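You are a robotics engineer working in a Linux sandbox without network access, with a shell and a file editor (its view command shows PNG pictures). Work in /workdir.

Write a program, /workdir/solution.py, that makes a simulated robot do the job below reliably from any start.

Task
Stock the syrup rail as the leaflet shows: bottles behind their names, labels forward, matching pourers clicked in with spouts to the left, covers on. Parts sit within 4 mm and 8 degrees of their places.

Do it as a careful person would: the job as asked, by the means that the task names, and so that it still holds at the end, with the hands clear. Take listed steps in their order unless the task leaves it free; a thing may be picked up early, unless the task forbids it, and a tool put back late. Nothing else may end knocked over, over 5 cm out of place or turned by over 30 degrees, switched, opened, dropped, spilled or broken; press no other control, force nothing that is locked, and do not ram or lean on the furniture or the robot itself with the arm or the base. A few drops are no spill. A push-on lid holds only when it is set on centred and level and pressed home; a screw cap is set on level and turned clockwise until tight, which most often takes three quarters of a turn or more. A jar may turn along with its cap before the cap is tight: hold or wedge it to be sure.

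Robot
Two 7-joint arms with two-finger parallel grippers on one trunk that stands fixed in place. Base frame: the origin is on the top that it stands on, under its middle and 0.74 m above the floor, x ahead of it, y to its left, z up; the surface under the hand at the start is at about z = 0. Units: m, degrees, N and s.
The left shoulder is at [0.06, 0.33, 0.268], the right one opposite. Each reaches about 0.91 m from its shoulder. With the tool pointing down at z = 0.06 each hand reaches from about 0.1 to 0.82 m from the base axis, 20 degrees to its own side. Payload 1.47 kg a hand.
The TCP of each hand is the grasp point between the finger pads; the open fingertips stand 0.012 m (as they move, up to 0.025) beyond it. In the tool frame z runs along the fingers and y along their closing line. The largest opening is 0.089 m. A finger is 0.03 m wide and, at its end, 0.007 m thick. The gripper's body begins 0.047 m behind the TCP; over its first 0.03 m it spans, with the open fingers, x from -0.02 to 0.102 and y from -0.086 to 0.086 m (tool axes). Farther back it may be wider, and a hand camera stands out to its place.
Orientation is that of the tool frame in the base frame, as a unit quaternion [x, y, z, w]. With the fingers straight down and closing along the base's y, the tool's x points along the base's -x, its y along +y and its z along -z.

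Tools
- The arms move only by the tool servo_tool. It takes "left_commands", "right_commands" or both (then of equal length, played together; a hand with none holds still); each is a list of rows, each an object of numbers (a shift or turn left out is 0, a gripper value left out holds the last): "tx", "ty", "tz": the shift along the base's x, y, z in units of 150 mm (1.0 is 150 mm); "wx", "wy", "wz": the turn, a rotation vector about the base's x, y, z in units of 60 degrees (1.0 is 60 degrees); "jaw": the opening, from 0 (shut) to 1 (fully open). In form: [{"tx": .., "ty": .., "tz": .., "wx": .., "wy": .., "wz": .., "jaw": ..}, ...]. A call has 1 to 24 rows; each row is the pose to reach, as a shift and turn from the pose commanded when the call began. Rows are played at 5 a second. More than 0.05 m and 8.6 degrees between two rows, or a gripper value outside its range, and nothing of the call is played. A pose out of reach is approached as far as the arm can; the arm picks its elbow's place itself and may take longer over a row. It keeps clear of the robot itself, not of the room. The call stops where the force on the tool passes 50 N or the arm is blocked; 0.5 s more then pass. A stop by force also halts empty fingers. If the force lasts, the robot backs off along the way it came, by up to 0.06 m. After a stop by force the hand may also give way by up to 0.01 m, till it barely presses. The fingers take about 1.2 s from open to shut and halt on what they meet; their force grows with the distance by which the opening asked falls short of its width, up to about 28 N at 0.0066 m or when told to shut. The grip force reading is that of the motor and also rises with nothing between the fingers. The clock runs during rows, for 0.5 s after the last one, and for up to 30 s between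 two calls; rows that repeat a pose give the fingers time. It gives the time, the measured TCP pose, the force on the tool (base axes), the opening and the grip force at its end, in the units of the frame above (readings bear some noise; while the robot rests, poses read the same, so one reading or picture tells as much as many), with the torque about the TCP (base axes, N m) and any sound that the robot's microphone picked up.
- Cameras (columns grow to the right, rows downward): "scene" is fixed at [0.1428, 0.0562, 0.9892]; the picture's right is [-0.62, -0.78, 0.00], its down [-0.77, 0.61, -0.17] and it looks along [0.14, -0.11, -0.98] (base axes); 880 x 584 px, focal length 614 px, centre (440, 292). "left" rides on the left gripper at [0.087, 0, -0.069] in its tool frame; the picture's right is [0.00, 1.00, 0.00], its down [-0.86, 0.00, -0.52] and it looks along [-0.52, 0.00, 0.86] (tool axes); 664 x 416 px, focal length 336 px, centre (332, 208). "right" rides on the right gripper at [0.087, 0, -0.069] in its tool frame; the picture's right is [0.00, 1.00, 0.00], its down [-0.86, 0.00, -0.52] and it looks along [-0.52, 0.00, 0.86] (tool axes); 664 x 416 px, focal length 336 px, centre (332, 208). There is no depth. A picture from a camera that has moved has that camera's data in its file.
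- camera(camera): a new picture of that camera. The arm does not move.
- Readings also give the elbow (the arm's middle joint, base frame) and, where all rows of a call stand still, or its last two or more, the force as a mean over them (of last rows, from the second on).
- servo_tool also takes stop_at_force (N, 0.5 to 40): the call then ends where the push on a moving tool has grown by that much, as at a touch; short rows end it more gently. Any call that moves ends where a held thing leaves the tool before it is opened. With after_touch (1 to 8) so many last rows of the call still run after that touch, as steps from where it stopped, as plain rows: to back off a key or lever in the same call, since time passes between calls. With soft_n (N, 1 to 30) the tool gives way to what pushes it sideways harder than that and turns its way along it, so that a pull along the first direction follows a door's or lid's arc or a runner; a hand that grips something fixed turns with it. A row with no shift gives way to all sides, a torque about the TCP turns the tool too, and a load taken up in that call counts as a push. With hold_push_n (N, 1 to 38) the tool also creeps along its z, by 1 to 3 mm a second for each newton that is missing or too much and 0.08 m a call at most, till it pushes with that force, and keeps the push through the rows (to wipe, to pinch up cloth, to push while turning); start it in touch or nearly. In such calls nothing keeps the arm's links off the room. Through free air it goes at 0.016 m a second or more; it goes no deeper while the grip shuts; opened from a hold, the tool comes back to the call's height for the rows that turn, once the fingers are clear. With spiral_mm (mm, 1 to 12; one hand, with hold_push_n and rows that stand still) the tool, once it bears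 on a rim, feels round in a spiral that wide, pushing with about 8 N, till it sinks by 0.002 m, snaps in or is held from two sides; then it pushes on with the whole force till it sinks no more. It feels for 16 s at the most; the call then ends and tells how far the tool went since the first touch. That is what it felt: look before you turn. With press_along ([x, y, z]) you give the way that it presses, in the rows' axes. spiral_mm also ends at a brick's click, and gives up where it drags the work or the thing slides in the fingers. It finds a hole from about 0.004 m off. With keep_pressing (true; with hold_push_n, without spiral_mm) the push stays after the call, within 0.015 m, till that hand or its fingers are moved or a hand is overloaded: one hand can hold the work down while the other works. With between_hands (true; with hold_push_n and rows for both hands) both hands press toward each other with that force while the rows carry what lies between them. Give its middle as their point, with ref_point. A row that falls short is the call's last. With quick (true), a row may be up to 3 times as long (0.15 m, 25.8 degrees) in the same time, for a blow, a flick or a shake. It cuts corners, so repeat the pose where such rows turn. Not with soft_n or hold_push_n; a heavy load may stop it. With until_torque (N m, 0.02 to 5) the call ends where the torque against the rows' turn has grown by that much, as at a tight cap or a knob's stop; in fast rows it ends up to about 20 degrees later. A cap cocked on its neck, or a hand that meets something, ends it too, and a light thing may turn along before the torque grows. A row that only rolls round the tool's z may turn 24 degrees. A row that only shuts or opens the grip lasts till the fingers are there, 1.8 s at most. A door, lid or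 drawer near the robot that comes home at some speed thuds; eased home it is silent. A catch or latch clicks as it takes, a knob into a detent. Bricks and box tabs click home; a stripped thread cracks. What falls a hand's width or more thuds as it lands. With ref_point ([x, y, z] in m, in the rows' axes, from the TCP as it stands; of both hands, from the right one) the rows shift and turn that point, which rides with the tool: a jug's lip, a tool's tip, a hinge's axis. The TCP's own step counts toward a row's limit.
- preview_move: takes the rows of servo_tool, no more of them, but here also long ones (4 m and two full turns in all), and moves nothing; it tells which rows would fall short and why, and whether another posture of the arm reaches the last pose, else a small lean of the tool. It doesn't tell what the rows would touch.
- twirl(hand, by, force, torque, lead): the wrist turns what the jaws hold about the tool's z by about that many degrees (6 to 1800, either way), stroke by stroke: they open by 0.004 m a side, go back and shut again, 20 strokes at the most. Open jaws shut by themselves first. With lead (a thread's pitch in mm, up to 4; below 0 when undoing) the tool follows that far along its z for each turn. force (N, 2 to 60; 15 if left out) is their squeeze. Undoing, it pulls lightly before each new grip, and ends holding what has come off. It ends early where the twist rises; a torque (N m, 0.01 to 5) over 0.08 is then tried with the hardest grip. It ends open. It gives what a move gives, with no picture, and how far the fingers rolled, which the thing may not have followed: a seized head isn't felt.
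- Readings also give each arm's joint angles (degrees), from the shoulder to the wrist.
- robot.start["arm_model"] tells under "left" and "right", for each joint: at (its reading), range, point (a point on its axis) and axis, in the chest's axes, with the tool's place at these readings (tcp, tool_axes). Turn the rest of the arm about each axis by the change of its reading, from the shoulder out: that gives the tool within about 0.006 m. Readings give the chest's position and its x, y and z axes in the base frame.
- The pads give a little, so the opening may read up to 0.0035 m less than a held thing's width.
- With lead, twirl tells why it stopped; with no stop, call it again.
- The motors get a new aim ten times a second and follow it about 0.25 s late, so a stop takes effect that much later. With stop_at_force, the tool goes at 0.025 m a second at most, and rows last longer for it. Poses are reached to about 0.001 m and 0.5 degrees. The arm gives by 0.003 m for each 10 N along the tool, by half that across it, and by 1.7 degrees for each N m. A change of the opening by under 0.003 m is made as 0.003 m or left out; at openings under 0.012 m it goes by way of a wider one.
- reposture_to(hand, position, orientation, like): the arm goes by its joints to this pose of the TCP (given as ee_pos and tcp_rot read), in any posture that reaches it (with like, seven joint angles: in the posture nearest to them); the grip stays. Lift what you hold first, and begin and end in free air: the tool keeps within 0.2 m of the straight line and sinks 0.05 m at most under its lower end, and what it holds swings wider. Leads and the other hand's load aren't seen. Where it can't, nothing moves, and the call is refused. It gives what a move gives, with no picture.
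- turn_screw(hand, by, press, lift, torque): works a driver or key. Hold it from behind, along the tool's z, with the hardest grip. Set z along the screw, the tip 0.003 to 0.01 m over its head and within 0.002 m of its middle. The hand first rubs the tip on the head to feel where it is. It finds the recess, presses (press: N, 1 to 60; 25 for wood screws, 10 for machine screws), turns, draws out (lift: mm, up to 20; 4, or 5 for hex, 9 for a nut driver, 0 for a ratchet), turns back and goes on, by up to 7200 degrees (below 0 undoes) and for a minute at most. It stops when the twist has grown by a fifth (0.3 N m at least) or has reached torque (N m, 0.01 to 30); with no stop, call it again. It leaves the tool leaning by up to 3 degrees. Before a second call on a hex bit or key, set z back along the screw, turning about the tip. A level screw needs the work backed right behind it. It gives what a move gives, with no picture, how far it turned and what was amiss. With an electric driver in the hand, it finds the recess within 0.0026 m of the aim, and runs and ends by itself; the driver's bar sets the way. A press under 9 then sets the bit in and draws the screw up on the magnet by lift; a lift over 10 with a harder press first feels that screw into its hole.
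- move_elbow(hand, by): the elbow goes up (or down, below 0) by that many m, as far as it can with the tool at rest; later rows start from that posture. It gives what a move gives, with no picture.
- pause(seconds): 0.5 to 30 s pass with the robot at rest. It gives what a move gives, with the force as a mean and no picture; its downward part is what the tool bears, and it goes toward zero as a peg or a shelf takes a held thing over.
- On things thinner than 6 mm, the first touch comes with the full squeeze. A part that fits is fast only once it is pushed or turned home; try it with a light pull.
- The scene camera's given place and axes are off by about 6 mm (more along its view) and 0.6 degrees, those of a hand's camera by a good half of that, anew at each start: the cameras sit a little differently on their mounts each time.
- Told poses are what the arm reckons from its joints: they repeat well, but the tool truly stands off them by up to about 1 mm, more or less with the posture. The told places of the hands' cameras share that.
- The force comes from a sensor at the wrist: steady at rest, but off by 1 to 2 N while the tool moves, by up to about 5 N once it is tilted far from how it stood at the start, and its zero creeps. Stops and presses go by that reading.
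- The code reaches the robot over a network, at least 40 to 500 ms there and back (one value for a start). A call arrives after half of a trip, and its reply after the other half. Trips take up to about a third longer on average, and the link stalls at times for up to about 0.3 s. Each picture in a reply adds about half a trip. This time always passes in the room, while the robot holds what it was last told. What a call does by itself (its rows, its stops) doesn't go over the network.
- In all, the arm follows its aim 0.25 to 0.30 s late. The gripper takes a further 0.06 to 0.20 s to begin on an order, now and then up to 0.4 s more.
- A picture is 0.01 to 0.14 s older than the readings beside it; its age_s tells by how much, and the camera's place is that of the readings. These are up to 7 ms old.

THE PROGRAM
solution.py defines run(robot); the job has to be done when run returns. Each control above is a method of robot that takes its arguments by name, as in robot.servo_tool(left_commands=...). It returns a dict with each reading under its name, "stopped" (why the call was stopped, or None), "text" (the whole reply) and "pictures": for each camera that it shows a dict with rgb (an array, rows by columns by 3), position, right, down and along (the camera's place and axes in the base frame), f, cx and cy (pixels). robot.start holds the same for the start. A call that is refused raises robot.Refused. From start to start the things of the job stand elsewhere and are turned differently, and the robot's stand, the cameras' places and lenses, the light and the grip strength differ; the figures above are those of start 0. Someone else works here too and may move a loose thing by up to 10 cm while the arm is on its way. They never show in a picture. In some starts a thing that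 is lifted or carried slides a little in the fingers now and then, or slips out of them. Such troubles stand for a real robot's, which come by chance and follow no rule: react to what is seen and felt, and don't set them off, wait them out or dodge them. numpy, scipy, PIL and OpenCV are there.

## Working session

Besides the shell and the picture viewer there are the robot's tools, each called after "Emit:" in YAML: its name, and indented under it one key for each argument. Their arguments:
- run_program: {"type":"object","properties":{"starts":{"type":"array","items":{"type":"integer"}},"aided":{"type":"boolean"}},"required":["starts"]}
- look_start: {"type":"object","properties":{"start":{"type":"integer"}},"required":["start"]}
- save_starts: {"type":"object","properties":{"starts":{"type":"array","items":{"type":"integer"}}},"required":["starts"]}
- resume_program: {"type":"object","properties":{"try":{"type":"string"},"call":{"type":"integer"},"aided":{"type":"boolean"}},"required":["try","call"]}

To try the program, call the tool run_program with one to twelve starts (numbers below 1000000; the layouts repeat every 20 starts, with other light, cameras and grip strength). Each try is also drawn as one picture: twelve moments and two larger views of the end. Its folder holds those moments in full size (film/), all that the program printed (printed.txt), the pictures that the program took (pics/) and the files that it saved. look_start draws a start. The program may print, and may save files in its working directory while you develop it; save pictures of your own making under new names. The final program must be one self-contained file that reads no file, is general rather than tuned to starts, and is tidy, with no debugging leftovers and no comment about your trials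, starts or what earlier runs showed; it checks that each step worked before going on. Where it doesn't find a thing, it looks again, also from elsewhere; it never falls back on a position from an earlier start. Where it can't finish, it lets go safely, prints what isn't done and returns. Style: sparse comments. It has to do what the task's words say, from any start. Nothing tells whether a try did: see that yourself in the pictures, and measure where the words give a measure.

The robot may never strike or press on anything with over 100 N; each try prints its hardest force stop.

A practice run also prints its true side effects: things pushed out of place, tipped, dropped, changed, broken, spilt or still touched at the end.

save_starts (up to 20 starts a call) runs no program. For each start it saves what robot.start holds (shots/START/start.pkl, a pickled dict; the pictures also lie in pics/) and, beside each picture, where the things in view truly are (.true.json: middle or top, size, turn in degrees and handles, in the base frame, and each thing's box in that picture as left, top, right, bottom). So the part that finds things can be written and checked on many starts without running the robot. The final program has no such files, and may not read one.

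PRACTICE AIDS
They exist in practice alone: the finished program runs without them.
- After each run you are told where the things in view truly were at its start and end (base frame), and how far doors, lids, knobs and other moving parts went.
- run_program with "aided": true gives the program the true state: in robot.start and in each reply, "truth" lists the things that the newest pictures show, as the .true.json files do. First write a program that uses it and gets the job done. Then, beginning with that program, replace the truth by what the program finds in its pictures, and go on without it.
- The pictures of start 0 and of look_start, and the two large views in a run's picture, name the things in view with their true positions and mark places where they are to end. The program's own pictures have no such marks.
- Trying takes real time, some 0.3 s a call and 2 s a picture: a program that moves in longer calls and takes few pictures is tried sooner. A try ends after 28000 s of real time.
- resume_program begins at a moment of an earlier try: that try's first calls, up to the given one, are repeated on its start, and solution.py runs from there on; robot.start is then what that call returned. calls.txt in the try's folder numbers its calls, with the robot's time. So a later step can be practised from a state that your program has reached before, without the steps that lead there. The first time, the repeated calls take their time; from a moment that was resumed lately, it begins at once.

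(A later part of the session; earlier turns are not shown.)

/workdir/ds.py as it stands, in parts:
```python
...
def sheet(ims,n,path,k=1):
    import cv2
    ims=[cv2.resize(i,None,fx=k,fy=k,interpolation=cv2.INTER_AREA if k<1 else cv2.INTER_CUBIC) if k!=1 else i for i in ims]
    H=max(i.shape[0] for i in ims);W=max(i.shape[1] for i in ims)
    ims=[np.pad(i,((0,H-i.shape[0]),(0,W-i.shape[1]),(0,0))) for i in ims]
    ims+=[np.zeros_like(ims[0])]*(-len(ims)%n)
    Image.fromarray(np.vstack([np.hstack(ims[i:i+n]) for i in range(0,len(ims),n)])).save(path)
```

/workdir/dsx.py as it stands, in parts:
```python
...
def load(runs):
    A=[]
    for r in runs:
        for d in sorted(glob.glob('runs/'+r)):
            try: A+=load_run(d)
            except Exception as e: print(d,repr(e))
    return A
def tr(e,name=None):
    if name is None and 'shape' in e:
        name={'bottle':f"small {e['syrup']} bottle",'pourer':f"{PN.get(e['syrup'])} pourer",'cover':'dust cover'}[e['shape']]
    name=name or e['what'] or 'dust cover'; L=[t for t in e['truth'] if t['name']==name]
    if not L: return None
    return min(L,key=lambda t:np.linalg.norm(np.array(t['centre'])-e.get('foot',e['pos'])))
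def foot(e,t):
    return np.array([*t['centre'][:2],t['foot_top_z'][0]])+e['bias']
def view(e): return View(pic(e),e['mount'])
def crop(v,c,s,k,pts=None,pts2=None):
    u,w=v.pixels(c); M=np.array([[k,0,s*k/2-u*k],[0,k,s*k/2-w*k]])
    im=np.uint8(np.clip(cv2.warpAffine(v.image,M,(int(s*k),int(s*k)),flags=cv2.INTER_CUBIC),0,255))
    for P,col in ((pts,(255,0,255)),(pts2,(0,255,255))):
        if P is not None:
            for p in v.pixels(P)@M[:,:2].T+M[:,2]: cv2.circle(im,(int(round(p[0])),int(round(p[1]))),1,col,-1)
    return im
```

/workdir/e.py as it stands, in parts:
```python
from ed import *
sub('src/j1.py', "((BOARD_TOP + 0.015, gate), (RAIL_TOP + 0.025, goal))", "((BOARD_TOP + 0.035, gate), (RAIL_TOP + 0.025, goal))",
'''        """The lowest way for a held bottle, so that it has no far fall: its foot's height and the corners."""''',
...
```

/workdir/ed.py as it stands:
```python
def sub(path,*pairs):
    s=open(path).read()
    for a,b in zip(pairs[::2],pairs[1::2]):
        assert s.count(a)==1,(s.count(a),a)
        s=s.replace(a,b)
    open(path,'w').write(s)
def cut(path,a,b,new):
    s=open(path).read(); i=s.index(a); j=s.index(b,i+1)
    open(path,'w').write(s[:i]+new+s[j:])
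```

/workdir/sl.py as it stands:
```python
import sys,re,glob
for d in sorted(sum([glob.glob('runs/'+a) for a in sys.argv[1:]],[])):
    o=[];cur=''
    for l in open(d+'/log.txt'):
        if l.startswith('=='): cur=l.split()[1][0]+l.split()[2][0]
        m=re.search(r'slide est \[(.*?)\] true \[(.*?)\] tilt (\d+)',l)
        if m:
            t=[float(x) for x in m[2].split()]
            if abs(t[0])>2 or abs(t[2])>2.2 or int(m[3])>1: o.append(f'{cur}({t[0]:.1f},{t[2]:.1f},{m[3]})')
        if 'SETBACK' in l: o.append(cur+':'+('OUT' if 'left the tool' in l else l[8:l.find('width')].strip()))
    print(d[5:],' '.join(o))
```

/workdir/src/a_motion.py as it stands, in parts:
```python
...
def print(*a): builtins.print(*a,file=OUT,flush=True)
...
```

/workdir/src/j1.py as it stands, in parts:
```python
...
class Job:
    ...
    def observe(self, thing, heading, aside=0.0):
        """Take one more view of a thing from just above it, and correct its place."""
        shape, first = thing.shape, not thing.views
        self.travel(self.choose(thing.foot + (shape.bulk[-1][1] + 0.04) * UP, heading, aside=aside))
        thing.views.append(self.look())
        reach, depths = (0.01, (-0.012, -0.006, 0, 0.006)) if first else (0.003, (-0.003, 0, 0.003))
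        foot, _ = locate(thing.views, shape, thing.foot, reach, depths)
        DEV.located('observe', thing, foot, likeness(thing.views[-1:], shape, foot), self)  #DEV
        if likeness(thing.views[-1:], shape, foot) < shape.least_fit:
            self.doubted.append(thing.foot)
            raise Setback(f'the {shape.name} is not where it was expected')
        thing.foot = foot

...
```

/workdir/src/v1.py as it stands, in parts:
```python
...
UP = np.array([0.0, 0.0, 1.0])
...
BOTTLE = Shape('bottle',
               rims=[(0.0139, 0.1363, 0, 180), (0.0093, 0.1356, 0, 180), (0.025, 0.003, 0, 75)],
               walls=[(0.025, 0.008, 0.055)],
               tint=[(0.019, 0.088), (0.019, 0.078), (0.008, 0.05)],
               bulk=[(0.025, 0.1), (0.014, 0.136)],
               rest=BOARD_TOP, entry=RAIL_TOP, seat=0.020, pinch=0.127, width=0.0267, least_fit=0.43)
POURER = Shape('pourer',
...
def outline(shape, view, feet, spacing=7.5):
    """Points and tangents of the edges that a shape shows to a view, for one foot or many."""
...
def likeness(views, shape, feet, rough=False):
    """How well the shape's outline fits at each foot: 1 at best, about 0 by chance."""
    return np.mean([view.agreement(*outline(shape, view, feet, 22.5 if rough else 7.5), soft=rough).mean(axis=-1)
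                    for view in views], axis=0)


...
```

Emit:
run_program:
  starts: [207,211,212,213,214,215,216,217,218,219,229,240]
  aided: true

```text
start 207: the program ran to its end; ended at 774 s after 493 calls; force stops 0; side effects: none; picture: runs/027_start207/film.png
truly, at the start (base frame, m): small honey bottle middle [0.203, -0.147, 0.08], turned -50.0 degrees; dust cover middle [0.269, -0.376, 0.039], turned -31.0 degrees; small grenadine bottle middle [0.211, -0.23, 0.08], turned -115.0 degrees; dust cover middle [0.272, -0.301, 0.039], turned -90.0 degrees; small mint bottle middle [0.211, 0.02, 0.08], turned -75.0 degrees; dust cover middle [0.33, -0.365, 0.039], turned -90.0 degrees; small violet bottle middle [0.201, -0.063, 0.08], turned -140.0 degrees; dust cover middle [0.342, -0.301, 0.039], turned -90.0 degrees; yellow pourer middle [0.324, 0.13, 0.051], turned -20.0 degrees; red pourer middle [0.266, 0.13, 0.051], turned 110.0 degrees; purple pourer middle [0.208, 0.13, 0.051], turned 40.0 degrees; syrup leaflet middle [0.575, -0.105, 0.133], turned -90.0 degrees; syrup rail middle [0.35, -0.105, 0.037], turned -90.0 degrees; pourer block middle [0.295, 0.13, 0.023], turned -90.0 degrees; black prep board middle [0.305, -0.105, 0.006], turned -90.0 degrees; green t-shirt middle [0.858, 0.007, 0.044], its own corners (two of the hem, then the upper outer ends) [[0.952, 0.015, 0.004], [0.848, -0.012, 0.002], [0.939, 0.136, 0.012], [0.927, -0.052, 0.001]], the middle of its top edge [0.748, 0.039, 0.004], 12% lying open
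truly, at the end (base frame, m): small honey bottle middle [0.351, -0.001, 0.088], turned -91.0 degrees; dust cover middle [0.269, -0.376, 0.039], turned -31.0 degrees; small grenadine bottle middle [0.351, -0.071, 0.088], turned -91.0 degrees; dust cover middle [0.272, -0.301, 0.039], turned -90.0 degrees; small mint bottle middle [0.351, -0.141, 0.088], turned -91.0 degrees; dust cover middle [0.33, -0.365, 0.039], turned -90.0 degrees; small violet bottle middle [0.351, -0.211, 0.088], turned -91.0 degrees; dust cover middle [0.342, -0.301, 0.039], turned -90.0 degrees; yellow pourer middle [0.351, -0.001, 0.173], turned -88.0 degrees; red pourer middle [0.351, -0.071, 0.173], turned -90.0 degrees; green pourer middle [0.351, -0.141, 0.173], turned -90.0 degrees; purple pourer middle [0.207, -0.263, 0.022], turned 40.0 degrees; syrup rail middle [0.35, -0.105, 0.037], turned -90.0 degrees; black prep board middle [0.305, -0.105, 0.006], turned -90.0 degrees; pourer block middle [0.295, 0.13, 0.023], turned -90.0 degrees; syrup leaflet middle [0.575, -0.105, 0.133], turned -90.0 degrees
Stopped because the pourer was not found. Not done: violet pourer, honey cover, grenadine cover, mint cover, violet cover

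start 211: the program ran to its end; ended at 709 s after 544 calls; force stops 0; side effects: none; picture: runs/027_start211/film.png
truly, at the start (base frame, m): small honey bottle middle [0.203, -0.147, 0.08], turned -50.0 degrees; dust cover middle [0.271, -0.375, 0.039], turned -179.0 degrees; small grenadine bottle middle [0.211, -0.23, 0.08], turned -115.0 degrees; dust cover middle [0.255, -0.315, 0.039], turned -25.0 degrees; small mint bottle middle [0.211, 0.02, 0.08], turned -75.0 degrees; dust cover middle [0.33, -0.365, 0.039], turned -90.0 degrees; small violet bottle middle [0.201, -0.063, 0.08], turned -140.0 degrees; dust cover middle [0.342, -0.301, 0.039], turned -90.0 degrees; yellow pourer middle [0.324, 0.13, 0.051], turned -20.0 degrees; red pourer middle [0.266, 0.13, 0.051], turned 110.0 degrees; green pourer middle [0.382, 0.13, 0.051], turned -150.0 degrees; purple pourer middle [0.208, 0.13, 0.051], turned 40.0 degrees; syrup leaflet middle [0.575, -0.105, 0.133], turned -90.0 degrees; syrup rail middle [0.35, -0.105, 0.037], turned -90.0 degrees; pourer block middle [0.295, 0.13, 0.023], turned -90.0 degrees; black prep board middle [0.305, -0.105, 0.006], turned -90.0 degrees
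truly, at the end (base frame, m): small honey bottle middle [0.349, -0.001, 0.088], turned -90.0 degrees; dust cover middle [0.349, -0.211, 0.186], turned -168.0 degrees; small grenadine bottle middle [0.349, -0.07, 0.088], turned -91.0 degrees; dust cover middle [0.349, -0.139, 0.186], turned -13.0 degrees; small mint bottle middle [0.349, -0.14, 0.088], turned -91.0 degrees; dust cover middle [0.349, -0.071, 0.186], turned -75.0 degrees; small violet bottle middle [0.349, -0.211, 0.088], turned -91.0 degrees; dust cover middle [0.349, -0.001, 0.186], turned -73.0 degrees; yellow pourer middle [0.349, -0.001, 0.173], turned -89.0 degrees; red pourer middle [0.349, -0.07, 0.173], turned -91.0 degrees; green pourer middle [0.349, -0.14, 0.173], turned -91.0 degrees; purple pourer middle [0.349, -0.211, 0.173], turned -92.0 degrees; pourer block middle [0.295, 0.13, 0.023], turned -90.0 degrees

start 212: the program ran to its end; ended at 197 s after 129 calls; force stops 0; side effects: none; picture: runs/027_start212/film.png
truly, at the start (base frame, m): small honey bottle middle [0.203, -0.147, 0.08], turned -50.0 degrees; dust cover middle [0.26, -0.365, 0.039], turned -90.0 degrees; small grenadine bottle middle [0.211, -0.23, 0.08], turned -115.0 degrees; dust cover middle [0.272, -0.301, 0.039], turned -90.0 degrees; small mint bottle middle [0.211, 0.02, 0.08], turned -75.0 degrees; dust cover middle [0.33, -0.365, 0.039], turned -90.0 degrees; small violet bottle middle [0.201, -0.063, 0.08], turned -140.0 degrees; dust cover middle [0.342, -0.301, 0.039], turned -90.0 degrees; yellow pourer middle [0.324, 0.13, 0.051], turned -20.0 degrees; red pourer middle [0.266, 0.13, 0.051], turned 110.0 degrees; green pourer middle [0.382, 0.13, 0.051], turned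 -150.0 degrees; purple pourer middle [0.208, 0.13, 0.051], turned 40.0 degrees; syrup rail middle [0.35, -0.105, 0.037], turned -90.0 degrees; pourer block middle [0.295, 0.13, 0.023], turned -90.0 degrees; syrup leaflet middle [0.575, -0.105, 0.133], turned -90.0 degrees; black prep board middle [0.305, -0.105, 0.006], turned -90.0 degrees
truly, at the end (base frame, m): small honey bottle middle [0.35, -0.001, 0.088], turned -90.0 degrees; dust cover middle [0.26, -0.365, 0.039], turned -90.0 degrees; small grenadine bottle middle [0.211, -0.23, 0.08], turned -115.0 degrees; dust cover middle [0.272, -0.301, 0.039], turned -90.0 degrees; small mint bottle middle [0.211, 0.02, 0.08], turned -75.0 degrees; dust cover middle [0.33, -0.365, 0.039], turned -90.0 degrees; small violet bottle middle [0.201, -0.063, 0.08], turned -140.0 degrees; dust cover middle [0.342, -0.301, 0.039], turned -90.0 degrees; yellow pourer middle [0.324, 0.13, 0.051], turned -20.0 degrees; red pourer middle [0.266, 0.13, 0.051], turned 110.0 degrees; green pourer middle [0.382, 0.13, 0.051], turned -150.0 degrees; purple pourer middle [0.208, 0.13, 0.051], turned 40.0 degrees; syrup rail middle [0.35, -0.105, 0.037], turned -90.0 degrees; black prep board middle [0.305, -0.105, 0.006], turned -90.0 degrees; syrup leaflet middle [0.575, -0.105, 0.133], turned -90.0 degrees
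Stopped because the bottle is not where it was expected. Not done: grenadine bottle, mint bottle, violet bottle, honey pourer, grenadine pourer, mint pourer, violet pourer, honey cover, grenadine cover, mint cover, violet cover

start 213: the program ran to its end; ended at 719 s after 561 calls; force stops 0; side effects: none; picture: runs/027_start213/film.png
truly, at the start (base frame, m): small honey bottle middle [0.203, -0.147, 0.08], turned -50.0 degrees; dust cover middle [0.26, -0.365, 0.039], turned -90.0 degrees; small grenadine bottle middle [0.211, -0.23, 0.08], turned -115.0 degrees; dust cover middle [0.272, -0.301, 0.039], turned -90.0 degrees; small mint bottle middle [0.211, 0.02, 0.08], turned -75.0 degrees; dust cover middle [0.33, -0.365, 0.039], turned -90.0 degrees; small violet bottle middle [0.201, -0.063, 0.08], turned -140.0 degrees; dust cover middle [0.342, -0.301, 0.039], turned -90.0 degrees; yellow pourer middle [0.324, 0.13, 0.051], turned -20.0 degrees; red pourer middle [0.266, 0.13, 0.051], turned 110.0 degrees; green pourer middle [0.382, 0.13, 0.051], turned -150.0 degrees; purple pourer middle [0.208, 0.13, 0.051], turned 40.0 degrees; syrup leaflet middle [0.575, -0.105, 0.133], turned -90.0 degrees; syrup rail middle [0.35, -0.105, 0.037], turned -90.0 degrees; pourer block middle [0.295, 0.13, 0.023], turned -90.0 degrees; black prep board middle [0.305, -0.105, 0.006], turned -90.0 degrees
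truly, at the end (base frame, m): dust cover middle [0.351, -0.211, 0.186], turned -77.0 degrees; small grenadine bottle middle [0.351, -0.071, 0.088], turned -91.0 degrees; small mint bottle middle [0.349, -0.14, 0.088], turned -91.0 degrees; dust cover middle [0.349, -0.14, 0.186], turned -80.0 degrees; small violet bottle middle [0.351, -0.211, 0.088], turned -92.0 degrees; green pourer middle [0.349, -0.14, 0.173], turned -91.0 degrees; purple pourer middle [0.351, -0.211, 0.173], turned -90.0 degrees; pourer block middle [0.295, 0.13, 0.023], turned -90.0 degrees

start 214: the program ran to its end; ended at 735 s after 547 calls; force stops 0; side effects: none; picture: runs/027_start214/film.png
truly, at the start (base frame, m): small honey bottle middle [0.203, -0.147, 0.08], turned -50.0 degrees; dust cover middle [0.26, -0.365, 0.039], turned -90.0 degrees; small grenadine bottle middle [0.211, -0.23, 0.08], turned -115.0 degrees; dust cover middle [0.272, -0.301, 0.039], turned -90.0 degrees; small mint bottle middle [0.211, 0.02, 0.08], turned -75.0 degrees; dust cover middle [0.33, -0.365, 0.039], turned -90.0 degrees; small violet bottle middle [0.201, -0.063, 0.08], turned -140.0 degrees; dust cover middle [0.342, -0.301, 0.039], turned -90.0 degrees; yellow pourer middle [0.324, 0.13, 0.051], turned -20.0 degrees; red pourer middle [0.266, 0.13, 0.051], turned 110.0 degrees; green pourer middle [0.382, 0.13, 0.051], turned -150.0 degrees; purple pourer middle [0.208, 0.13, 0.051], turned 40.0 degrees; pourer block middle [0.295, 0.13, 0.023], turned -90.0 degrees; syrup rail middle [0.35, -0.105, 0.037], turned -90.0 degrees; syrup leaflet middle [0.575, -0.105, 0.133], turned -90.0 degrees; black prep board middle [0.305, -0.105, 0.006], turned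 -90.0 degrees
truly, at the end (base frame, m): small honey bottle middle [0.35, 0.0, 0.088], turned -88.0 degrees; dust cover middle [0.35, -0.21, 0.186], turned -77.0 degrees; small grenadine bottle middle [0.351, -0.071, 0.088], turned -90.0 degrees; dust cover middle [0.351, -0.071, 0.186], turned -72.0 degrees; small mint bottle middle [0.35, -0.14, 0.088], turned -90.0 degrees; dust cover middle [0.35, -0.139, 0.186], turned -80.0 degrees; small violet bottle middle [0.35, -0.21, 0.088], turned -90.0 degrees; dust cover middle [0.349, 0.0, 0.186], turned -82.0 degrees; yellow pourer middle [0.35, 0.0, 0.173], turned -89.0 degrees; red pourer middle [0.351, -0.071, 0.173], turned -91.0 degrees; green pourer middle [0.35, -0.14, 0.173], turned -91.0 degrees; purple pourer middle [0.35, -0.21, 0.173], turned -89.0 degrees; pourer block middle [0.296, 0.131, 0.023], turned -90.0 degrees

start 215: the program ran to its end; ended at 857 s after 578 calls; force stops 0; side effects: none; picture: runs/027_start215/film.png
truly, at the start (base frame, m): small honey bottle middle [0.203, -0.147, 0.08], turned -50.0 degrees; dust cover middle [0.26, -0.365, 0.039], turned -90.0 degrees; small grenadine bottle middle [0.211, -0.23, 0.08], turned -115.0 degrees; dust cover middle [0.272, -0.301, 0.039], turned -90.0 degrees; small mint bottle middle [0.211, 0.02, 0.08], turned -75.0 degrees; dust cover middle [0.33, -0.365, 0.039], turned -90.0 degrees; small violet bottle middle [0.201, -0.063, 0.08], turned -140.0 degrees; dust cover middle [0.342, -0.301, 0.039], turned -90.0 degrees; yellow pourer middle [0.324, 0.13, 0.051], turned -20.0 degrees; red pourer middle [0.266, 0.13, 0.051], turned 110.0 degrees; green pourer middle [0.382, 0.13, 0.051], turned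 -150.0 degrees; purple pourer middle [0.208, 0.13, 0.051], turned 40.0 degrees; syrup leaflet middle [0.575, -0.105, 0.133], turned -90.0 degrees; syrup rail middle [0.35, -0.105, 0.037], turned -90.0 degrees; pourer block middle [0.295, 0.13, 0.023], turned -90.0 degrees; black prep board middle [0.305, -0.105, 0.006], turned -90.0 degrees
truly, at the end (base frame, m): small honey bottle middle [0.349, -0.001, 0.088], turned -90.0 degrees; dust cover middle [0.349, -0.21, 0.186], turned -77.0 degrees; small grenadine bottle middle [0.35, -0.071, 0.088], turned -90.0 degrees; dust cover middle [0.35, -0.07, 0.186], turned -72.0 degrees; small mint bottle middle [0.35, -0.14, 0.088], turned -92.0 degrees; dust cover middle [0.349, 0.0, 0.186], turned -70.0 degrees; small violet bottle middle [0.349, -0.21, 0.088], turned -90.0 degrees; dust cover middle [0.35, -0.141, 0.186], turned -100.0 degrees; yellow pourer middle [0.349, -0.001, 0.173], turned -89.0 degrees; red pourer middle [0.35, -0.071, 0.173], turned -91.0 degrees; green pourer middle [0.35, -0.14, 0.173], turned -94.0 degrees; purple pourer middle [0.349, -0.21, 0.173], turned -90.0 degrees; pourer block middle [0.295, 0.13, 0.023], turned -90.0 degrees

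start 216: the program ran to its end; ended at 710 s after 534 calls; force stops 0; side effects: none; picture: runs/027_start216/film.png
truly, at the start (base frame, m): small honey bottle middle [0.203, -0.147, 0.08], turned -50.0 degrees; dust cover middle [0.26, -0.365, 0.039], turned -90.0 degrees; small grenadine bottle middle [0.211, -0.23, 0.08], turned -115.0 degrees; dust cover middle [0.272, -0.301, 0.039], turned -90.0 degrees; small mint bottle middle [0.211, 0.02, 0.08], turned -75.0 degrees; dust cover middle [0.33, -0.365, 0.039], turned -90.0 degrees; small violet bottle middle [0.201, -0.063, 0.08], turned -140.0 degrees; dust cover middle [0.342, -0.301, 0.039], turned -90.0 degrees; yellow pourer middle [0.324, 0.13, 0.051], turned -20.0 degrees; red pourer middle [0.266, 0.13, 0.051], turned 110.0 degrees; green pourer middle [0.382, 0.13, 0.051], turned -150.0 degrees; purple pourer middle [0.208, 0.13, 0.051], turned 40.0 degrees; syrup leaflet middle [0.575, -0.105, 0.133], turned -90.0 degrees; syrup rail middle [0.35, -0.105, 0.037], turned -90.0 degrees; black prep board middle [0.305, -0.105, 0.006], turned -90.0 degrees; pourer block middle [0.295, 0.13, 0.023], turned -90.0 degrees
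truly, at the end (base frame, m): small honey bottle middle [0.35, 0.0, 0.088], turned -89.0 degrees; dust cover middle [0.351, -0.209, 0.186], turned -78.0 degrees; small grenadine bottle middle [0.35, -0.071, 0.088], turned -89.0 degrees; dust cover middle [0.349, -0.07, 0.186], turned -72.0 degrees; small mint bottle middle [0.349, -0.141, 0.088], turned -89.0 degrees; dust cover middle [0.349, -0.14, 0.186], turned -78.0 degrees; small violet bottle middle [0.351, -0.209, 0.088], turned -88.0 degrees; dust cover middle [0.349, 0.0, 0.186], turned -74.0 degrees; yellow pourer middle [0.35, 0.0, 0.173], turned -89.0 degrees; red pourer middle [0.35, -0.071, 0.173], turned -89.0 degrees; green pourer middle [0.349, -0.141, 0.173], turned -90.0 degrees; purple pourer middle [0.351, -0.209, 0.173], turned -89.0 degrees; pourer block middle [0.295, 0.13, 0.023], turned -90.0 degrees

start 217: the program ran to its end; ended at 946 s after 596 calls; force stops 0; side effects: none; picture: runs/027_start217/film.png
truly, at the start (base frame, m): small honey bottle middle [0.203, -0.147, 0.08], turned -50.0 degrees; dust cover middle [0.26, -0.365, 0.039], turned -90.0 degrees; small grenadine bottle middle [0.211, -0.23, 0.08], turned -115.0 degrees; dust cover middle [0.272, -0.301, 0.039], turned -90.0 degrees; small mint bottle middle [0.211, 0.02, 0.08], turned -75.0 degrees; dust cover middle [0.33, -0.365, 0.039], turned -90.0 degrees; small violet bottle middle [0.201, -0.063, 0.08], turned -140.0 degrees; dust cover middle [0.342, -0.301, 0.039], turned -90.0 degrees; yellow pourer middle [0.324, 0.13, 0.051], turned -20.0 degrees; red pourer middle [0.266, 0.13, 0.051], turned 110.0 degrees; green pourer middle [0.382, 0.13, 0.051], turned -150.0 degrees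; purple pourer middle [0.208, 0.13, 0.051], turned 40.0 degrees; syrup leaflet middle [0.575, -0.105, 0.133], turned -90.0 degrees; syrup rail middle [0.35, -0.105, 0.037], turned -90.0 degrees; pourer block middle [0.295, 0.13, 0.023], turned -90.0 degrees; black prep board middle [0.305, -0.105, 0.006], turned -90.0 degrees
truly, at the end (base frame, m): small honey bottle middle [0.35, -0.001, 0.088], turned -91.0 degrees; dust cover middle [0.351, -0.211, 0.186], turned -77.0 degrees; small grenadine bottle middle [0.351, -0.071, 0.088], turned -90.0 degrees; dust cover middle [0.351, -0.071, 0.186], turned -72.0 degrees; small mint bottle middle [0.351, -0.141, 0.088], turned -91.0 degrees; dust cover middle [0.351, -0.14, 0.186], turned -80.0 degrees; small violet bottle middle [0.351, -0.211, 0.088], turned -90.0 degrees; dust cover middle [0.35, 0.0, 0.186], turned -74.0 degrees; yellow pourer middle [0.35, -0.001, 0.173], turned -87.0 degrees; red pourer middle [0.351, -0.071, 0.173], turned -89.0 degrees; green pourer middle [0.351, -0.141, 0.173], turned -89.0 degrees; purple pourer middle [0.351, -0.211, 0.173], turned -91.0 degrees; pourer block middle [0.295, 0.13, 0.023], turned -90.0 degrees

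start 218: the program ran to its end; ended at 760 s after 551 calls; force stops 0; side effects: none; picture: runs/027_start218/film.png
truly, at the start (base frame, m): small honey bottle middle [0.203, -0.147, 0.08], turned -50.0 degrees; dust cover middle [0.26, -0.365, 0.039], turned -90.0 degrees; small grenadine bottle middle [0.211, -0.23, 0.08], turned -115.0 degrees; dust cover middle [0.272, -0.301, 0.039], turned -90.0 degrees; small mint bottle middle [0.211, 0.02, 0.08], turned -75.0 degrees; dust cover middle [0.33, -0.365, 0.039], turned -90.0 degrees; small violet bottle middle [0.201, -0.063, 0.08], turned -140.0 degrees; dust cover middle [0.342, -0.301, 0.039], turned -90.0 degrees; yellow pourer middle [0.324, 0.13, 0.051], turned -20.0 degrees; red pourer middle [0.266, 0.13, 0.051], turned 110.0 degrees; green pourer middle [0.382, 0.13, 0.051], turned -150.0 degrees; purple pourer middle [0.208, 0.13, 0.051], turned 40.0 degrees; syrup leaflet middle [0.575, -0.105, 0.133], turned -90.0 degrees; syrup rail middle [0.35, -0.105, 0.037], turned -90.0 degrees; black prep board middle [0.305, -0.105, 0.006], turned -90.0 degrees; pourer block middle [0.295, 0.13, 0.023], turned -90.0 degrees
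truly, at the end (base frame, m): small honey bottle middle [0.351, -0.001, 0.088], turned -90.0 degrees; dust cover middle [0.35, -0.141, 0.186], turned -74.0 degrees; small grenadine bottle middle [0.351, -0.071, 0.088], turned -89.0 degrees; dust cover middle [0.352, -0.209, 0.186], turned -80.0 degrees; small mint bottle middle [0.35, -0.141, 0.088], turned -92.0 degrees; dust cover middle [0.351, -0.071, 0.186], turned -76.0 degrees; small violet bottle middle [0.351, -0.209, 0.088], turned -87.0 degrees; dust cover middle [0.351, -0.001, 0.186], turned -65.0 degrees; yellow pourer middle [0.351, -0.001, 0.173], turned -91.0 degrees; red pourer middle [0.351, -0.071, 0.173], turned -89.0 degrees; green pourer middle [0.35, -0.141, 0.173], turned -90.0 degrees; purple pourer middle [0.351, -0.209, 0.173], turned -89.0 degrees; pourer block middle [0.295, 0.13, 0.023], turned -90.0 degrees

start 219: the program ran to its end; ended at 788 s after 535 calls; force stops 0; side effects: none; picture: runs/027_start219/film.png
truly, at the start (base frame, m): small honey bottle middle [0.203, -0.147, 0.08], turned -50.0 degrees; dust cover middle [0.26, -0.365, 0.039], turned -90.0 degrees; small grenadine bottle middle [0.211, -0.23, 0.08], turned -115.0 degrees; dust cover middle [0.272, -0.301, 0.039], turned -90.0 degrees; small mint bottle middle [0.211, 0.02, 0.08], turned -75.0 degrees; dust cover middle [0.33, -0.365, 0.039], turned -90.0 degrees; small violet bottle middle [0.201, -0.063, 0.08], turned -140.0 degrees; dust cover middle [0.342, -0.301, 0.039], turned -90.0 degrees; yellow pourer middle [0.324, 0.13, 0.051], turned -20.0 degrees; red pourer middle [0.266, 0.13, 0.051], turned 110.0 degrees; green pourer middle [0.382, 0.13, 0.051], turned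 -150.0 degrees; purple pourer middle [0.208, 0.13, 0.051], turned 40.0 degrees; syrup leaflet middle [0.575, -0.105, 0.133], turned -90.0 degrees; syrup rail middle [0.35, -0.105, 0.037], turned -90.0 degrees; pourer block middle [0.295, 0.13, 0.023], turned -90.0 degrees; black prep board middle [0.305, -0.105, 0.006], turned -90.0 degrees
truly, at the end (base frame, m): small honey bottle middle [0.35, -0.001, 0.088], turned -89.0 degrees; dust cover middle [0.35, -0.211, 0.186], turned -78.0 degrees; small grenadine bottle middle [0.351, -0.071, 0.088], turned -91.0 degrees; dust cover middle [0.351, -0.14, 0.186], turned -76.0 degrees; small mint bottle middle [0.351, -0.14, 0.088], turned -91.0 degrees; dust cover middle [0.351, -0.07, 0.186], turned -76.0 degrees; small violet bottle middle [0.35, -0.211, 0.088], turned -88.0 degrees; dust cover middle [0.35, 0.0, 0.186], turned -73.0 degrees; yellow pourer middle [0.35, -0.001, 0.173], turned -88.0 degrees; red pourer middle [0.351, -0.071, 0.173], turned -92.0 degrees; green pourer middle [0.351, -0.14, 0.173], turned -94.0 degrees; purple pourer middle [0.35, -0.211, 0.173], turned -88.0 degrees; pourer block middle [0.295, 0.13, 0.023], turned -90.0 degrees

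start 229: the program ran to its end; ended at 777 s after 544 calls; force stops 0; side effects: none; picture: runs/027_start229/film.png
truly, at the start (base frame, m): small honey bottle middle [0.203, -0.147, 0.08], turned -50.0 degrees; dust cover middle [0.26, -0.365, 0.039], turned -90.0 degrees; small grenadine bottle middle [0.222, -0.233, 0.08], turned -177.0 degrees; dust cover middle [0.272, -0.301, 0.039], turned -90.0 degrees; small mint bottle middle [0.211, 0.02, 0.08], turned -75.0 degrees; dust cover middle [0.33, -0.365, 0.039], turned -90.0 degrees; small violet bottle middle [0.201, -0.063, 0.08], turned -140.0 degrees; dust cover middle [0.342, -0.301, 0.039], turned -90.0 degrees; yellow pourer middle [0.324, 0.13, 0.051], turned -20.0 degrees; red pourer middle [0.266, 0.13, 0.051], turned 110.0 degrees; green pourer middle [0.382, 0.13, 0.051], turned -150.0 degrees; purple pourer middle [0.208, 0.13, 0.051], turned 40.0 degrees; syrup leaflet middle [0.575, -0.105, 0.133], turned -90.0 degrees; syrup rail middle [0.35, -0.105, 0.037], turned -90.0 degrees; black prep board middle [0.305, -0.105, 0.006], turned -90.0 degrees; pourer block middle [0.295, 0.13, 0.023], turned -90.0 degrees
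truly, at the end (base frame, m): small honey bottle middle [0.35, -0.001, 0.088], turned -94.0 degrees; dust cover middle [0.35, -0.21, 0.186], turned -78.0 degrees; small grenadine bottle middle [0.351, -0.071, 0.088], turned -91.0 degrees; dust cover middle [0.351, -0.071, 0.186], turned -73.0 degrees; small mint bottle middle [0.349, -0.139, 0.088], turned -90.0 degrees; dust cover middle [0.349, -0.139, 0.186], turned -80.0 degrees; small violet bottle middle [0.35, -0.21, 0.088], turned -89.0 degrees; dust cover middle [0.35, -0.001, 0.186], turned -73.0 degrees; yellow pourer middle [0.35, -0.001, 0.173], turned -92.0 degrees; red pourer middle [0.351, -0.071, 0.173], turned -90.0 degrees; green pourer middle [0.349, -0.139, 0.173], turned -89.0 degrees; purple pourer middle [0.35, -0.21, 0.173], turned -89.0 degrees; pourer block middle [0.295, 0.13, 0.023], turned -90.0 degrees

start 240: the program ran to its end; ended at 971 s after 679 calls; force stops 0; side effects: none; picture: runs/027_start240/film.png
truly, at the start (base frame, m): small honey bottle middle [0.253, -0.097, 0.08], turned -50.0 degrees; dust cover middle [0.31, -0.315, 0.039], turned -90.0 degrees; small grenadine bottle middle [0.261, -0.18, 0.08], turned -115.0 degrees; dust cover middle [0.322, -0.251, 0.039], turned -90.0 degrees; small mint bottle middle [0.261, 0.07, 0.08], turned -75.0 degrees; dust cover middle [0.369, -0.332, 0.039], turned -142.0 degrees; small violet bottle middle [0.251, -0.013, 0.08], turned -140.0 degrees; dust cover middle [0.392, -0.251, 0.039], turned -90.0 degrees; yellow pourer middle [0.374, 0.18, 0.051], turned -20.0 degrees; red pourer middle [0.316, 0.18, 0.051], turned 110.0 degrees; green pourer middle [0.432, 0.18, 0.051], turned -150.0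 degrees; purple pourer middle [0.258, 0.18, 0.051], turned 40.0 degrees; pourer block middle [0.345, 0.18, 0.023], turned -90.0 degrees; syrup rail middle [0.4, -0.055, 0.037], turned -90.0 degrees; black prep board middle [0.355, -0.055, 0.006], turned -90.0 degrees; syrup leaflet middle [0.625, -0.055, 0.133], turned -90.0 degrees
truly, at the end (base frame, m): small honey bottle middle [0.4, 0.049, 0.088], turned -90.0 degrees; dust cover middle [0.318, -0.068, 0.028], turned -60.0 degrees; small grenadine bottle middle [0.401, -0.021, 0.088], turned -91.0 degrees; dust cover middle [0.401, -0.021, 0.186], turned -64.0 degrees; small mint bottle middle [0.4, -0.089, 0.088], turned -91.0 degrees; dust cover middle [0.4, -0.089, 0.186], turned -128.0 degrees; small violet bottle middle [0.4, -0.16, 0.088], turned -88.0 degrees; dust cover middle [0.4, 0.049, 0.186], turned -70.0 degrees; yellow pourer middle [0.4, 0.049, 0.173], turned -90.0 degrees; red pourer middle [0.401, -0.021, 0.173], turned -93.0 degrees; green pourer middle [0.4, -0.089, 0.173], turned -93.0 degrees; purple pourer middle [0.4, -0.16, 0.173], turned -90.0 degrees; syrup rail middle [0.4, -0.055, 0.037], turned -90.0 degrees; black prep board middle [0.355, -0.055, 0.006], turned -90.0 degrees
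Stopped because the cover was not found. Not done: violet cover
```

```bash
cd /workdir && python3 sl.py '027*'; grep -B5 -A2 "SETBACK stopped\|SETBACK the pourer slip" runs/027_start207/log.txt runs/027_start240/log.txt -h | cut -c1-260; sed -n '/== bottle gren/,$p' runs/027_start212/log.txt | grep -v FINAL | cut -c1-200; grep FINAL runs/027_start213/log.txt
```

```text
027_start207 pv:OUT pv:the pourer was not found pv:the pourer was not found pv:the pourer was not found
027_start211 
027_start212 bg:the bottle is not where it was expected bg:the bottle is not where it was expected bg:the bottle is not where it was expected bg:the bottle is not where it was expected
027_start213 
027_start214 ph(-1.2,-2.5,0)
027_start215 pg(-1.3,-2.4,0) ch:the cover is not where it was expected
027_start216 pv(-0.1,-2.5,0) cm(-0.1,-3.3,0)
027_start217 bm:OUT bm:OUT
027_start218 
027_start219 
027_start229 
027_start240 cg:the cover is not where it was expected cm:OUT cm(-0.3,-2.4,0) cv:the cover was not found cv:the cover was not found cv:the cover was not found cv:the cover was not found
    around   #77 c390 h6 l0 fit 0.87 [208.589 131.293  15.117] err [ 0.2  1.  -0.9] tilt 0
    choose [   0.35    -0.212    0.216 -121.084    0.       0.   ] wish -121 room 28 []
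    low [  0.209   0.131   6.078   0.23    0.085 -55.175   0.23   -0.212 -72.535]
    route [ 0.35  -0.212] 0.24
      ! 398 servo_tool ['heard: thud', 'stopped in row 8 (left hand): the held thing left the tool; the commanded pose is now the measured one']
SETBACK stopped in row 8 (left hand): the held thing left the tool; the commanded pose is now the measured one width 0.0 [  0.23   -0.211   0.276 -72.594  -0.32    0.049]
    SHOT 399 [([0.207, -0.263, 0.022], 36.0, 116)]
    SHOT 401 [([0.207, -0.263, 0.022], 40.0, 116)]
--
    around   #102 c509 h-59 l2 fit 0.74 [ 310.088 -315.012   13.701] err [ 0.2 -0.3  1.7] tilt 0
    choose [  0.399  -0.089   0.272 -41.045   2.      0.   ] wish -41 room 15 []
    low [  0.31   -0.315 -58.813   0.28   -0.245 -59.027   0.28   -0.09  -52.337]
    route [ 0.399 -0.089] 0.24
      ! 517 servo_tool ['heard: thud', 'stopped in row 9 (left hand): the held thing left the tool; the commanded pose is now the measured one']
SETBACK stopped in row 9 (left hand): the held thing left the tool; the commanded pose is now the measured one width 0.0 [  0.279  -0.09    0.272 -52.106   2.256   0.082]
    SHOT 518 [([0.318, -0.068, 0.028], -60.0, 91), ([0.401, -0.021, 0.186], -64.0, 0), ([0.369, -0.332, 0.039], -142.0, 0), ([0.4, 0.049, 0.186], -70.0, 0)]
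    SHOT 520 [([0.318, -0.068, 0.028], -60.0, 91), ([0.401, -0.021, 0.186], -64.0, 0), ([0.369, -0.332, 0.039], -142.0, 0), ([0.4, 0.049, 0.186], -70.0, 0)]
== bottle grenadine 100.1 call 65
  survey ['grenadine 0.84 e0', 'mint 0.50 e5', 'violet 0.62 e1']
    observe  #16 c72 h-25 l0 fit 0.85 [ 211.287 -228.174   11.413] err [-0.   1.1 -0.6] tilt 0
    observe  #17 c77 h-184 l0 fit 0.35 [ 211.127 -228.093   11.138] err [-0.2  1.2 -0.9] tilt 0
SETBACK the bottle is not where it was expected width 0.0465 [   0.211   -0.228    0.187 -184.048    0.       0.   ]
  survey ['grenadine 0.53 e1', 'mint 0.47 e6', 'violet 0.64 e1']
    observe  #21 c87 h-25 l0 fit 0.85 [ 211.431 -228.095   11.403] err [ 0.1  1.2 -0.6] tilt 0
    observe  #22 c92 h-184 l0 fit 0.37 [ 211.579 -228.223   11.669] err [ 0.3  1.  -0.3] tilt 0
SETBACK the bottle is not where it was expected width 0.0465 [   0.211   -0.228    0.187 -184.223    0.       0.   ]
  survey ['grenadine 0.52 e0', 'mint 0.48 e5', 'violet 0.65 e1']
    observe  #26 c102 h-25 l0 fit 0.85 [ 211.568 -228.236   11.382] err [ 0.2  1.  -0.6] tilt 0
    observe  #27 c107 h-183 l0 fit 0.42 [ 211.853 -228.491   11.905] err [ 0.5  0.8 -0.1] tilt 0
SETBACK the bottle is not where it was expected width 0.0465 [   0.212   -0.228    0.187 -183.369    0.       0.   ]
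  survey ['grenadine 0.53 e0', 'mint 0.46 e6', 'violet 0.65 e1']
    observe  #31 c117 h-25 l0 fit 0.85 [ 211.553 -228.135   11.46 ] err [ 0.2  1.1 -0.5] tilt 0
    observe  #32 c122 h-184 l0 fit 0.38 [ 211.78  -228.28    11.843] err [ 0.5  1.  -0.2] tilt 0
SETBACK the bottle is not where it was expected width 0.0465 [   0.212   -0.228    0.187 -184.012    0.       0.   ]
FINAL rail [0.35, -0.105, 0.037] -90.0 time 718.9 calls 561
FINAL small honey bottle 0 104 [0.02, 0.156] yaw 0 tilt 0
FINAL dust cover 1 -106 [0.159, 0.213] yaw 13 tilt 0
FINAL small grenadine bottle 1 34 [0.02, 0.156] yaw -1 tilt 0
FINAL dust cover 1 34 [0.159, 0.213] yaw 18 tilt 0
FINAL small mint bottle -1 -35 [0.02, 0.156] yaw -1 tilt 0
FINAL dust cover -1 -35 [0.159, 0.213] yaw 10 tilt 0
FINAL small violet bottle 1 -106 [0.02, 0.156] yaw -2 tilt 0
FINAL dust cover 0 104 [0.159, 0.213] yaw 17 tilt 0
FINAL green pourer -1 -35 [0.138, 0.208] yaw -1 tilt 0
FINAL purple pourer 1 -106 [0.138, 0.208] yaw 0 tilt 0
```

```bash
cd /workdir && python3 - <<'E'
from dsx import *
A=load(['027_start212'])
ims=[]
for i in (15,16):
    e=A[i]; v=view(e); f=foot(e,tr(e))
    ims+= [crop(v,f+0.09*UP,300,1.4), crop(v,f+0.09*UP,300,1.4,outline(BOTTLE,v,f)[0])]
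cv2.imwrite('v/a.png',np.hstack(ims[1:])[...,::-1])
E
cat ds.py | head -30; sed -n '/^def sheet/,$p' dsx.py
```

```text
import pickle,glob,numpy as np
from PIL import Image
np.set_printoptions(suppress=True,precision=3,linewidth=200)
def load_run(d):
    D=pickle.load(open(d+'/log.pkl','rb'))
    F=[f for f in sorted(glob.glob(d+'/pics/*.png'),key=lambda f:int(f.split('/')[-1].split('_')[0])) if not f.split('/')[-1].startswith('000')]
    assert len(F)==len(D['log']),(len(F),len(D['log']))
    for f,e in zip(F,D['log']): e['file']=f; e['run']=d; e['mount']=D['mount'].get(e['side'],np.zeros(6)); e['bias']=D['bias'].get(e['side'],np.zeros(3))
    return D['log']
def pic(e): return dict(e['pic'],rgb=np.array(Image.open(e['file']).convert('RGB')))
def sheet(ims,n,path,k=1):
    import cv2
    ims=[cv2.resize(i,None,fx=k,fy=k,interpolation=cv2.INTER_AREA if k<1 else cv2.INTER_CUBIC) if k!=1 else i for i in ims]
    H=max(i.shape[0] for i in ims);W=max(i.shape[1] for i in ims)
    ims=[np.pad(i,((0,H-i.shape[0]),(0,W-i.shape[1]),(0,0))) for i in ims]
    ims+=[np.zeros_like(ims[0])]*(-len(ims)%n)
    Image.fromarray(np.vstack([np.hstack(ims[i:i+n]) for i in range(0,len(ims),n)])).save(path)
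```

View /workdir/v/a.png

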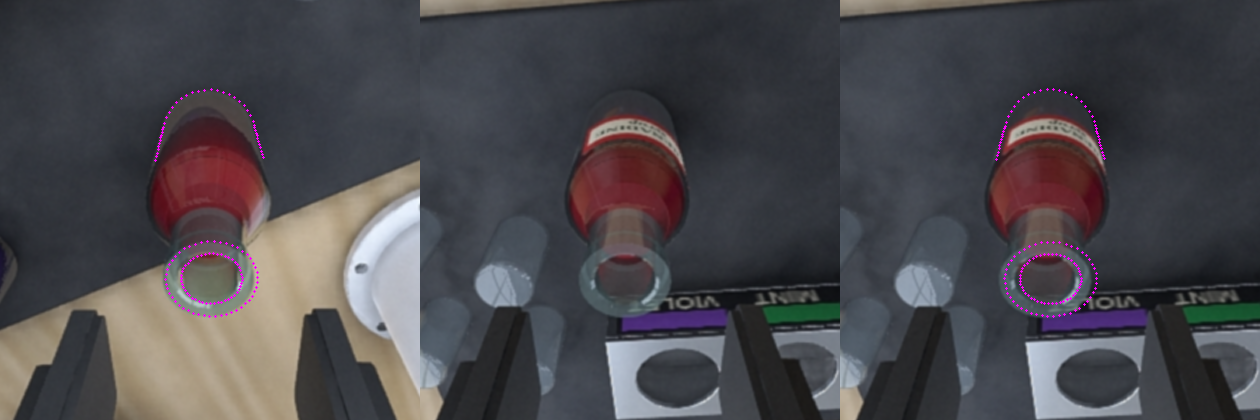

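```bash
cd /workdir && cat > fits.py <<'E'
import glob,re,sys,numpy as np,collections
D=collections.defaultdict(list)
for d in sorted(sum([glob.glob('runs/'+a) for a in sys.argv[1:]],[])):
    cur='';prev=''
    for l in open(d+'/log.txt'):
        if l.startswith('=='): cur=l.split()[1]
        m=re.match(r'\s+(observe|around|held)\s+#\d+ c\d+ h\S+ l\S+ fit (\S+) \[(.*?)\] (?:err \[(.*?)\])?',l)
        if m:
            e=np.array(m[4].split(),float) if m[4] else np.array([99.,99,99]); z=float(m[3].split()[2])
            ok=np.hypot(*e[:2])<5
            seated=(cur=='bottle' and z>16) or z>100
            D[cur,m[1],'later' if prev=='observe' and m[1]=='observe' else 'first','seated' if seated else 'loose',bool(ok)].append(float(m[2]))
            prev=m[1]
        elif 'survey' in l or 'down' in l or 'SETBACK' in l: prev=''
        m=re.match(r'\s+covered (\S+)',l)
        if m: D['cover','covered','','',True].append(float(m[1]))
        m=re.match(r'\s+target \[.*?\] (\S+)',l)
        if m: D[cur,'target','','',True].append(float(m[1]))
for k in sorted(D):
    v=np.sort(D[k]); print(*k,len(v),(v[:9] if k[-1] else v[::-1][:8]).tolist())
E
python3 fits.py '01[678]*' '022*' '026*' '027*'
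```

```text
bottle around first loose True 244 [0.57, 0.57, 0.58, 0.58, 0.59, 0.59, 0.59, 0.59, 0.59]
bottle around first seated True 36 [0.46, 0.51, 0.53, 0.53, 0.53, 0.54, 0.54, 0.54, 0.55]
bottle held first seated False 3 [0.35, 0.35, 0.33]
bottle held first seated True 205 [0.47, 0.48, 0.48, 0.49, 0.5, 0.5, 0.5, 0.51, 0.51]
bottle observe first loose False 6 [0.32, 0.29, 0.26, 0.24, 0.12, 0.05]
bottle observe first loose True 245 [0.64, 0.64, 0.65, 0.66, 0.66, 0.67, 0.67, 0.68, 0.68]
bottle observe first seated False 11 [0.31, 0.31, 0.28, 0.28, 0.27, 0.26, 0.25, 0.25]
bottle observe first seated True 244 [0.47, 0.48, 0.49, 0.49, 0.5, 0.5, 0.5, 0.5, 0.51]
bottle observe later loose True 263 [0.35, 0.37, 0.38, 0.42, 0.55, 0.58, 0.58, 0.59, 0.6]
bottle observe later seated True 241 [0.47, 0.5, 0.51, 0.51, 0.52, 0.53, 0.53, 0.53, 0.53]
bottle target   True 208 [0.51, 0.52, 0.53, 0.53, 0.53, 0.53, 0.53, 0.53, 0.53]
cover around first loose True 135 [0.74, 0.75, 0.75, 0.75, 0.75, 0.76, 0.76, 0.77, 0.77]
cover covered   True 115 [-0.05, 0.13, 0.14, 0.17, 0.18, 0.21, 0.22, 0.22, 0.23]
cover held first seated True 139 [0.44, 0.51, 0.55, 0.57, 0.57, 0.58, 0.58, 0.58, 0.59]
cover observe first loose False 3 [0.11, 0.09, 0.07]
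cover observe first loose True 137 [0.76, 0.76, 0.77, 0.77, 0.78, 0.78, 0.79, 0.8, 0.8]
cover observe first seated True 23 [0.57, 0.61, 0.61, 0.63, 0.65, 0.66, 0.66, 0.67, 0.68]
cover observe later loose False 2 [-0.01, -0.02]
cover observe later loose True 135 [0.73, 0.75, 0.76, 0.76, 0.76, 0.77, 0.77, 0.77, 0.78]
cover observe later seated True 23 [0.34, 0.45, 0.47, 0.47, 0.48, 0.5, 0.51, 0.52, 0.52]
cover target   True 139 [0.48, 0.49, 0.49, 0.5, 0.51, 0.51, 0.51, 0.52, 0.52]
pourer around first loose True 137 [0.68, 0.74, 0.74, 0.74, 0.74, 0.75, 0.75, 0.75, 0.76]
pourer around first seated True 226 [0.68, 0.7, 0.71, 0.71, 0.72, 0.73, 0.73, 0.73, 0.74]
pourer held first seated True 135 [0.44, 0.45, 0.46, 0.46, 0.48, 0.48, 0.48, 0.49, 0.49]
pourer observe first loose True 137 [0.83, 0.86, 0.86, 0.86, 0.86, 0.86, 0.87, 0.87, 0.87]
pourer observe first seated False 3 [0.52, 0.51, 0.5]
pourer observe first seated True 361 [0.8, 0.8, 0.81, 0.81, 0.81, 0.81, 0.82, 0.82, 0.82]
pourer observe later loose True 137 [0.86, 0.87, 0.88, 0.89, 0.89, 0.9, 0.9, 0.9, 0.9]
pourer observe later seated True 361 [0.73, 0.75, 0.76, 0.76, 0.76, 0.76, 0.77, 0.77, 0.77]
pourer target   True 135 [0.52, 0.57, 0.58, 0.58, 0.58, 0.58, 0.59, 0.59, 0.59]
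```

```bash
cd /workdir && grep -H "held .* fit 0.3[35]" runs/01[678]*/log.txt runs/02[267]*/log.txt -A4 | cut -c1-200 | head -12; python3 - <<'E'
from ed import *
sub('src/j1.py',"if likeness(thing.views[-1:], shape, foot) < shape.least_fit:","if likeness(thing.views[-1:], shape, foot) < shape.least_fit - (0 if first else 0.14):")
sub('src/v1.py',"least_fit=0.43)","least_fit=0.4)")
from dsx import *
A=[e for e in load(['026*']) if e['tag']=='close']
ims=[]
for e in A:
    t=tr(e)
    if t is None or t['tilt']<10: continue
    v=view(e); im=crop(v,np.array(t['centre'])+e['bias'],170,1.2); cv2.putText(im,f"{t['tilt']} {t['yaw']:.0f}",(2,14),0,.5,(255,255,0)); ims.append(im)
print(len(ims)); sheet(ims[:42],7,'v/a.png')
E
```

```text
runs/016_start101/log.txt:    held     #31 c131 h-59 l0 fit 0.33 [396.083 -83.778  77.4  ] err [-5.8  7.3 15.4] tilt 1
runs/016_start101/log.txt-    slide est [-7.627 -0.625 -0.   ] true [  1.603   0.616 -15.4  ] tilt 1
runs/016_start101/log.txt-    target [0.264 1.25 ] 0.73 shift [ 4.095 -5.047]
runs/016_start101/log.txt-    down True 57.1 -2.0 0.026
runs/016_start101/log.txt:    held     #32 c134 h-59 l0 fit 0.35 [398.655 -87.757  77.101] err [-6.2  8.3 15.1] tilt 0
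runs/016_start101/log.txt-    slide est [-9.257 -0.928  0.001] true [  1.074   0.112 -15.1  ] tilt 0
runs/016_start101/log.txt-    target [0.459 1.134] 0.7 shift [ 1.717 -1.183]
runs/016_start101/log.txt-    down True 56.8 -2.1 0.026
runs/016_start101/log.txt:    held     #33 c137 h-59 l0 fit 0.35 [400.611 -89.091  76.801] err [-5.3  8.  14.8] tilt 0
runs/016_start101/log.txt-    slide est [-9.163 -1.05   0.001] true [  0.388  -0.641 -14.8  ] tilt 0
runs/016_start101/log.txt-    target [0.65  1.179] 0.72 shift [-0.048  0.195]
runs/016_start101/log.txt-    down True 56.9 -2.1 0.026
44
```

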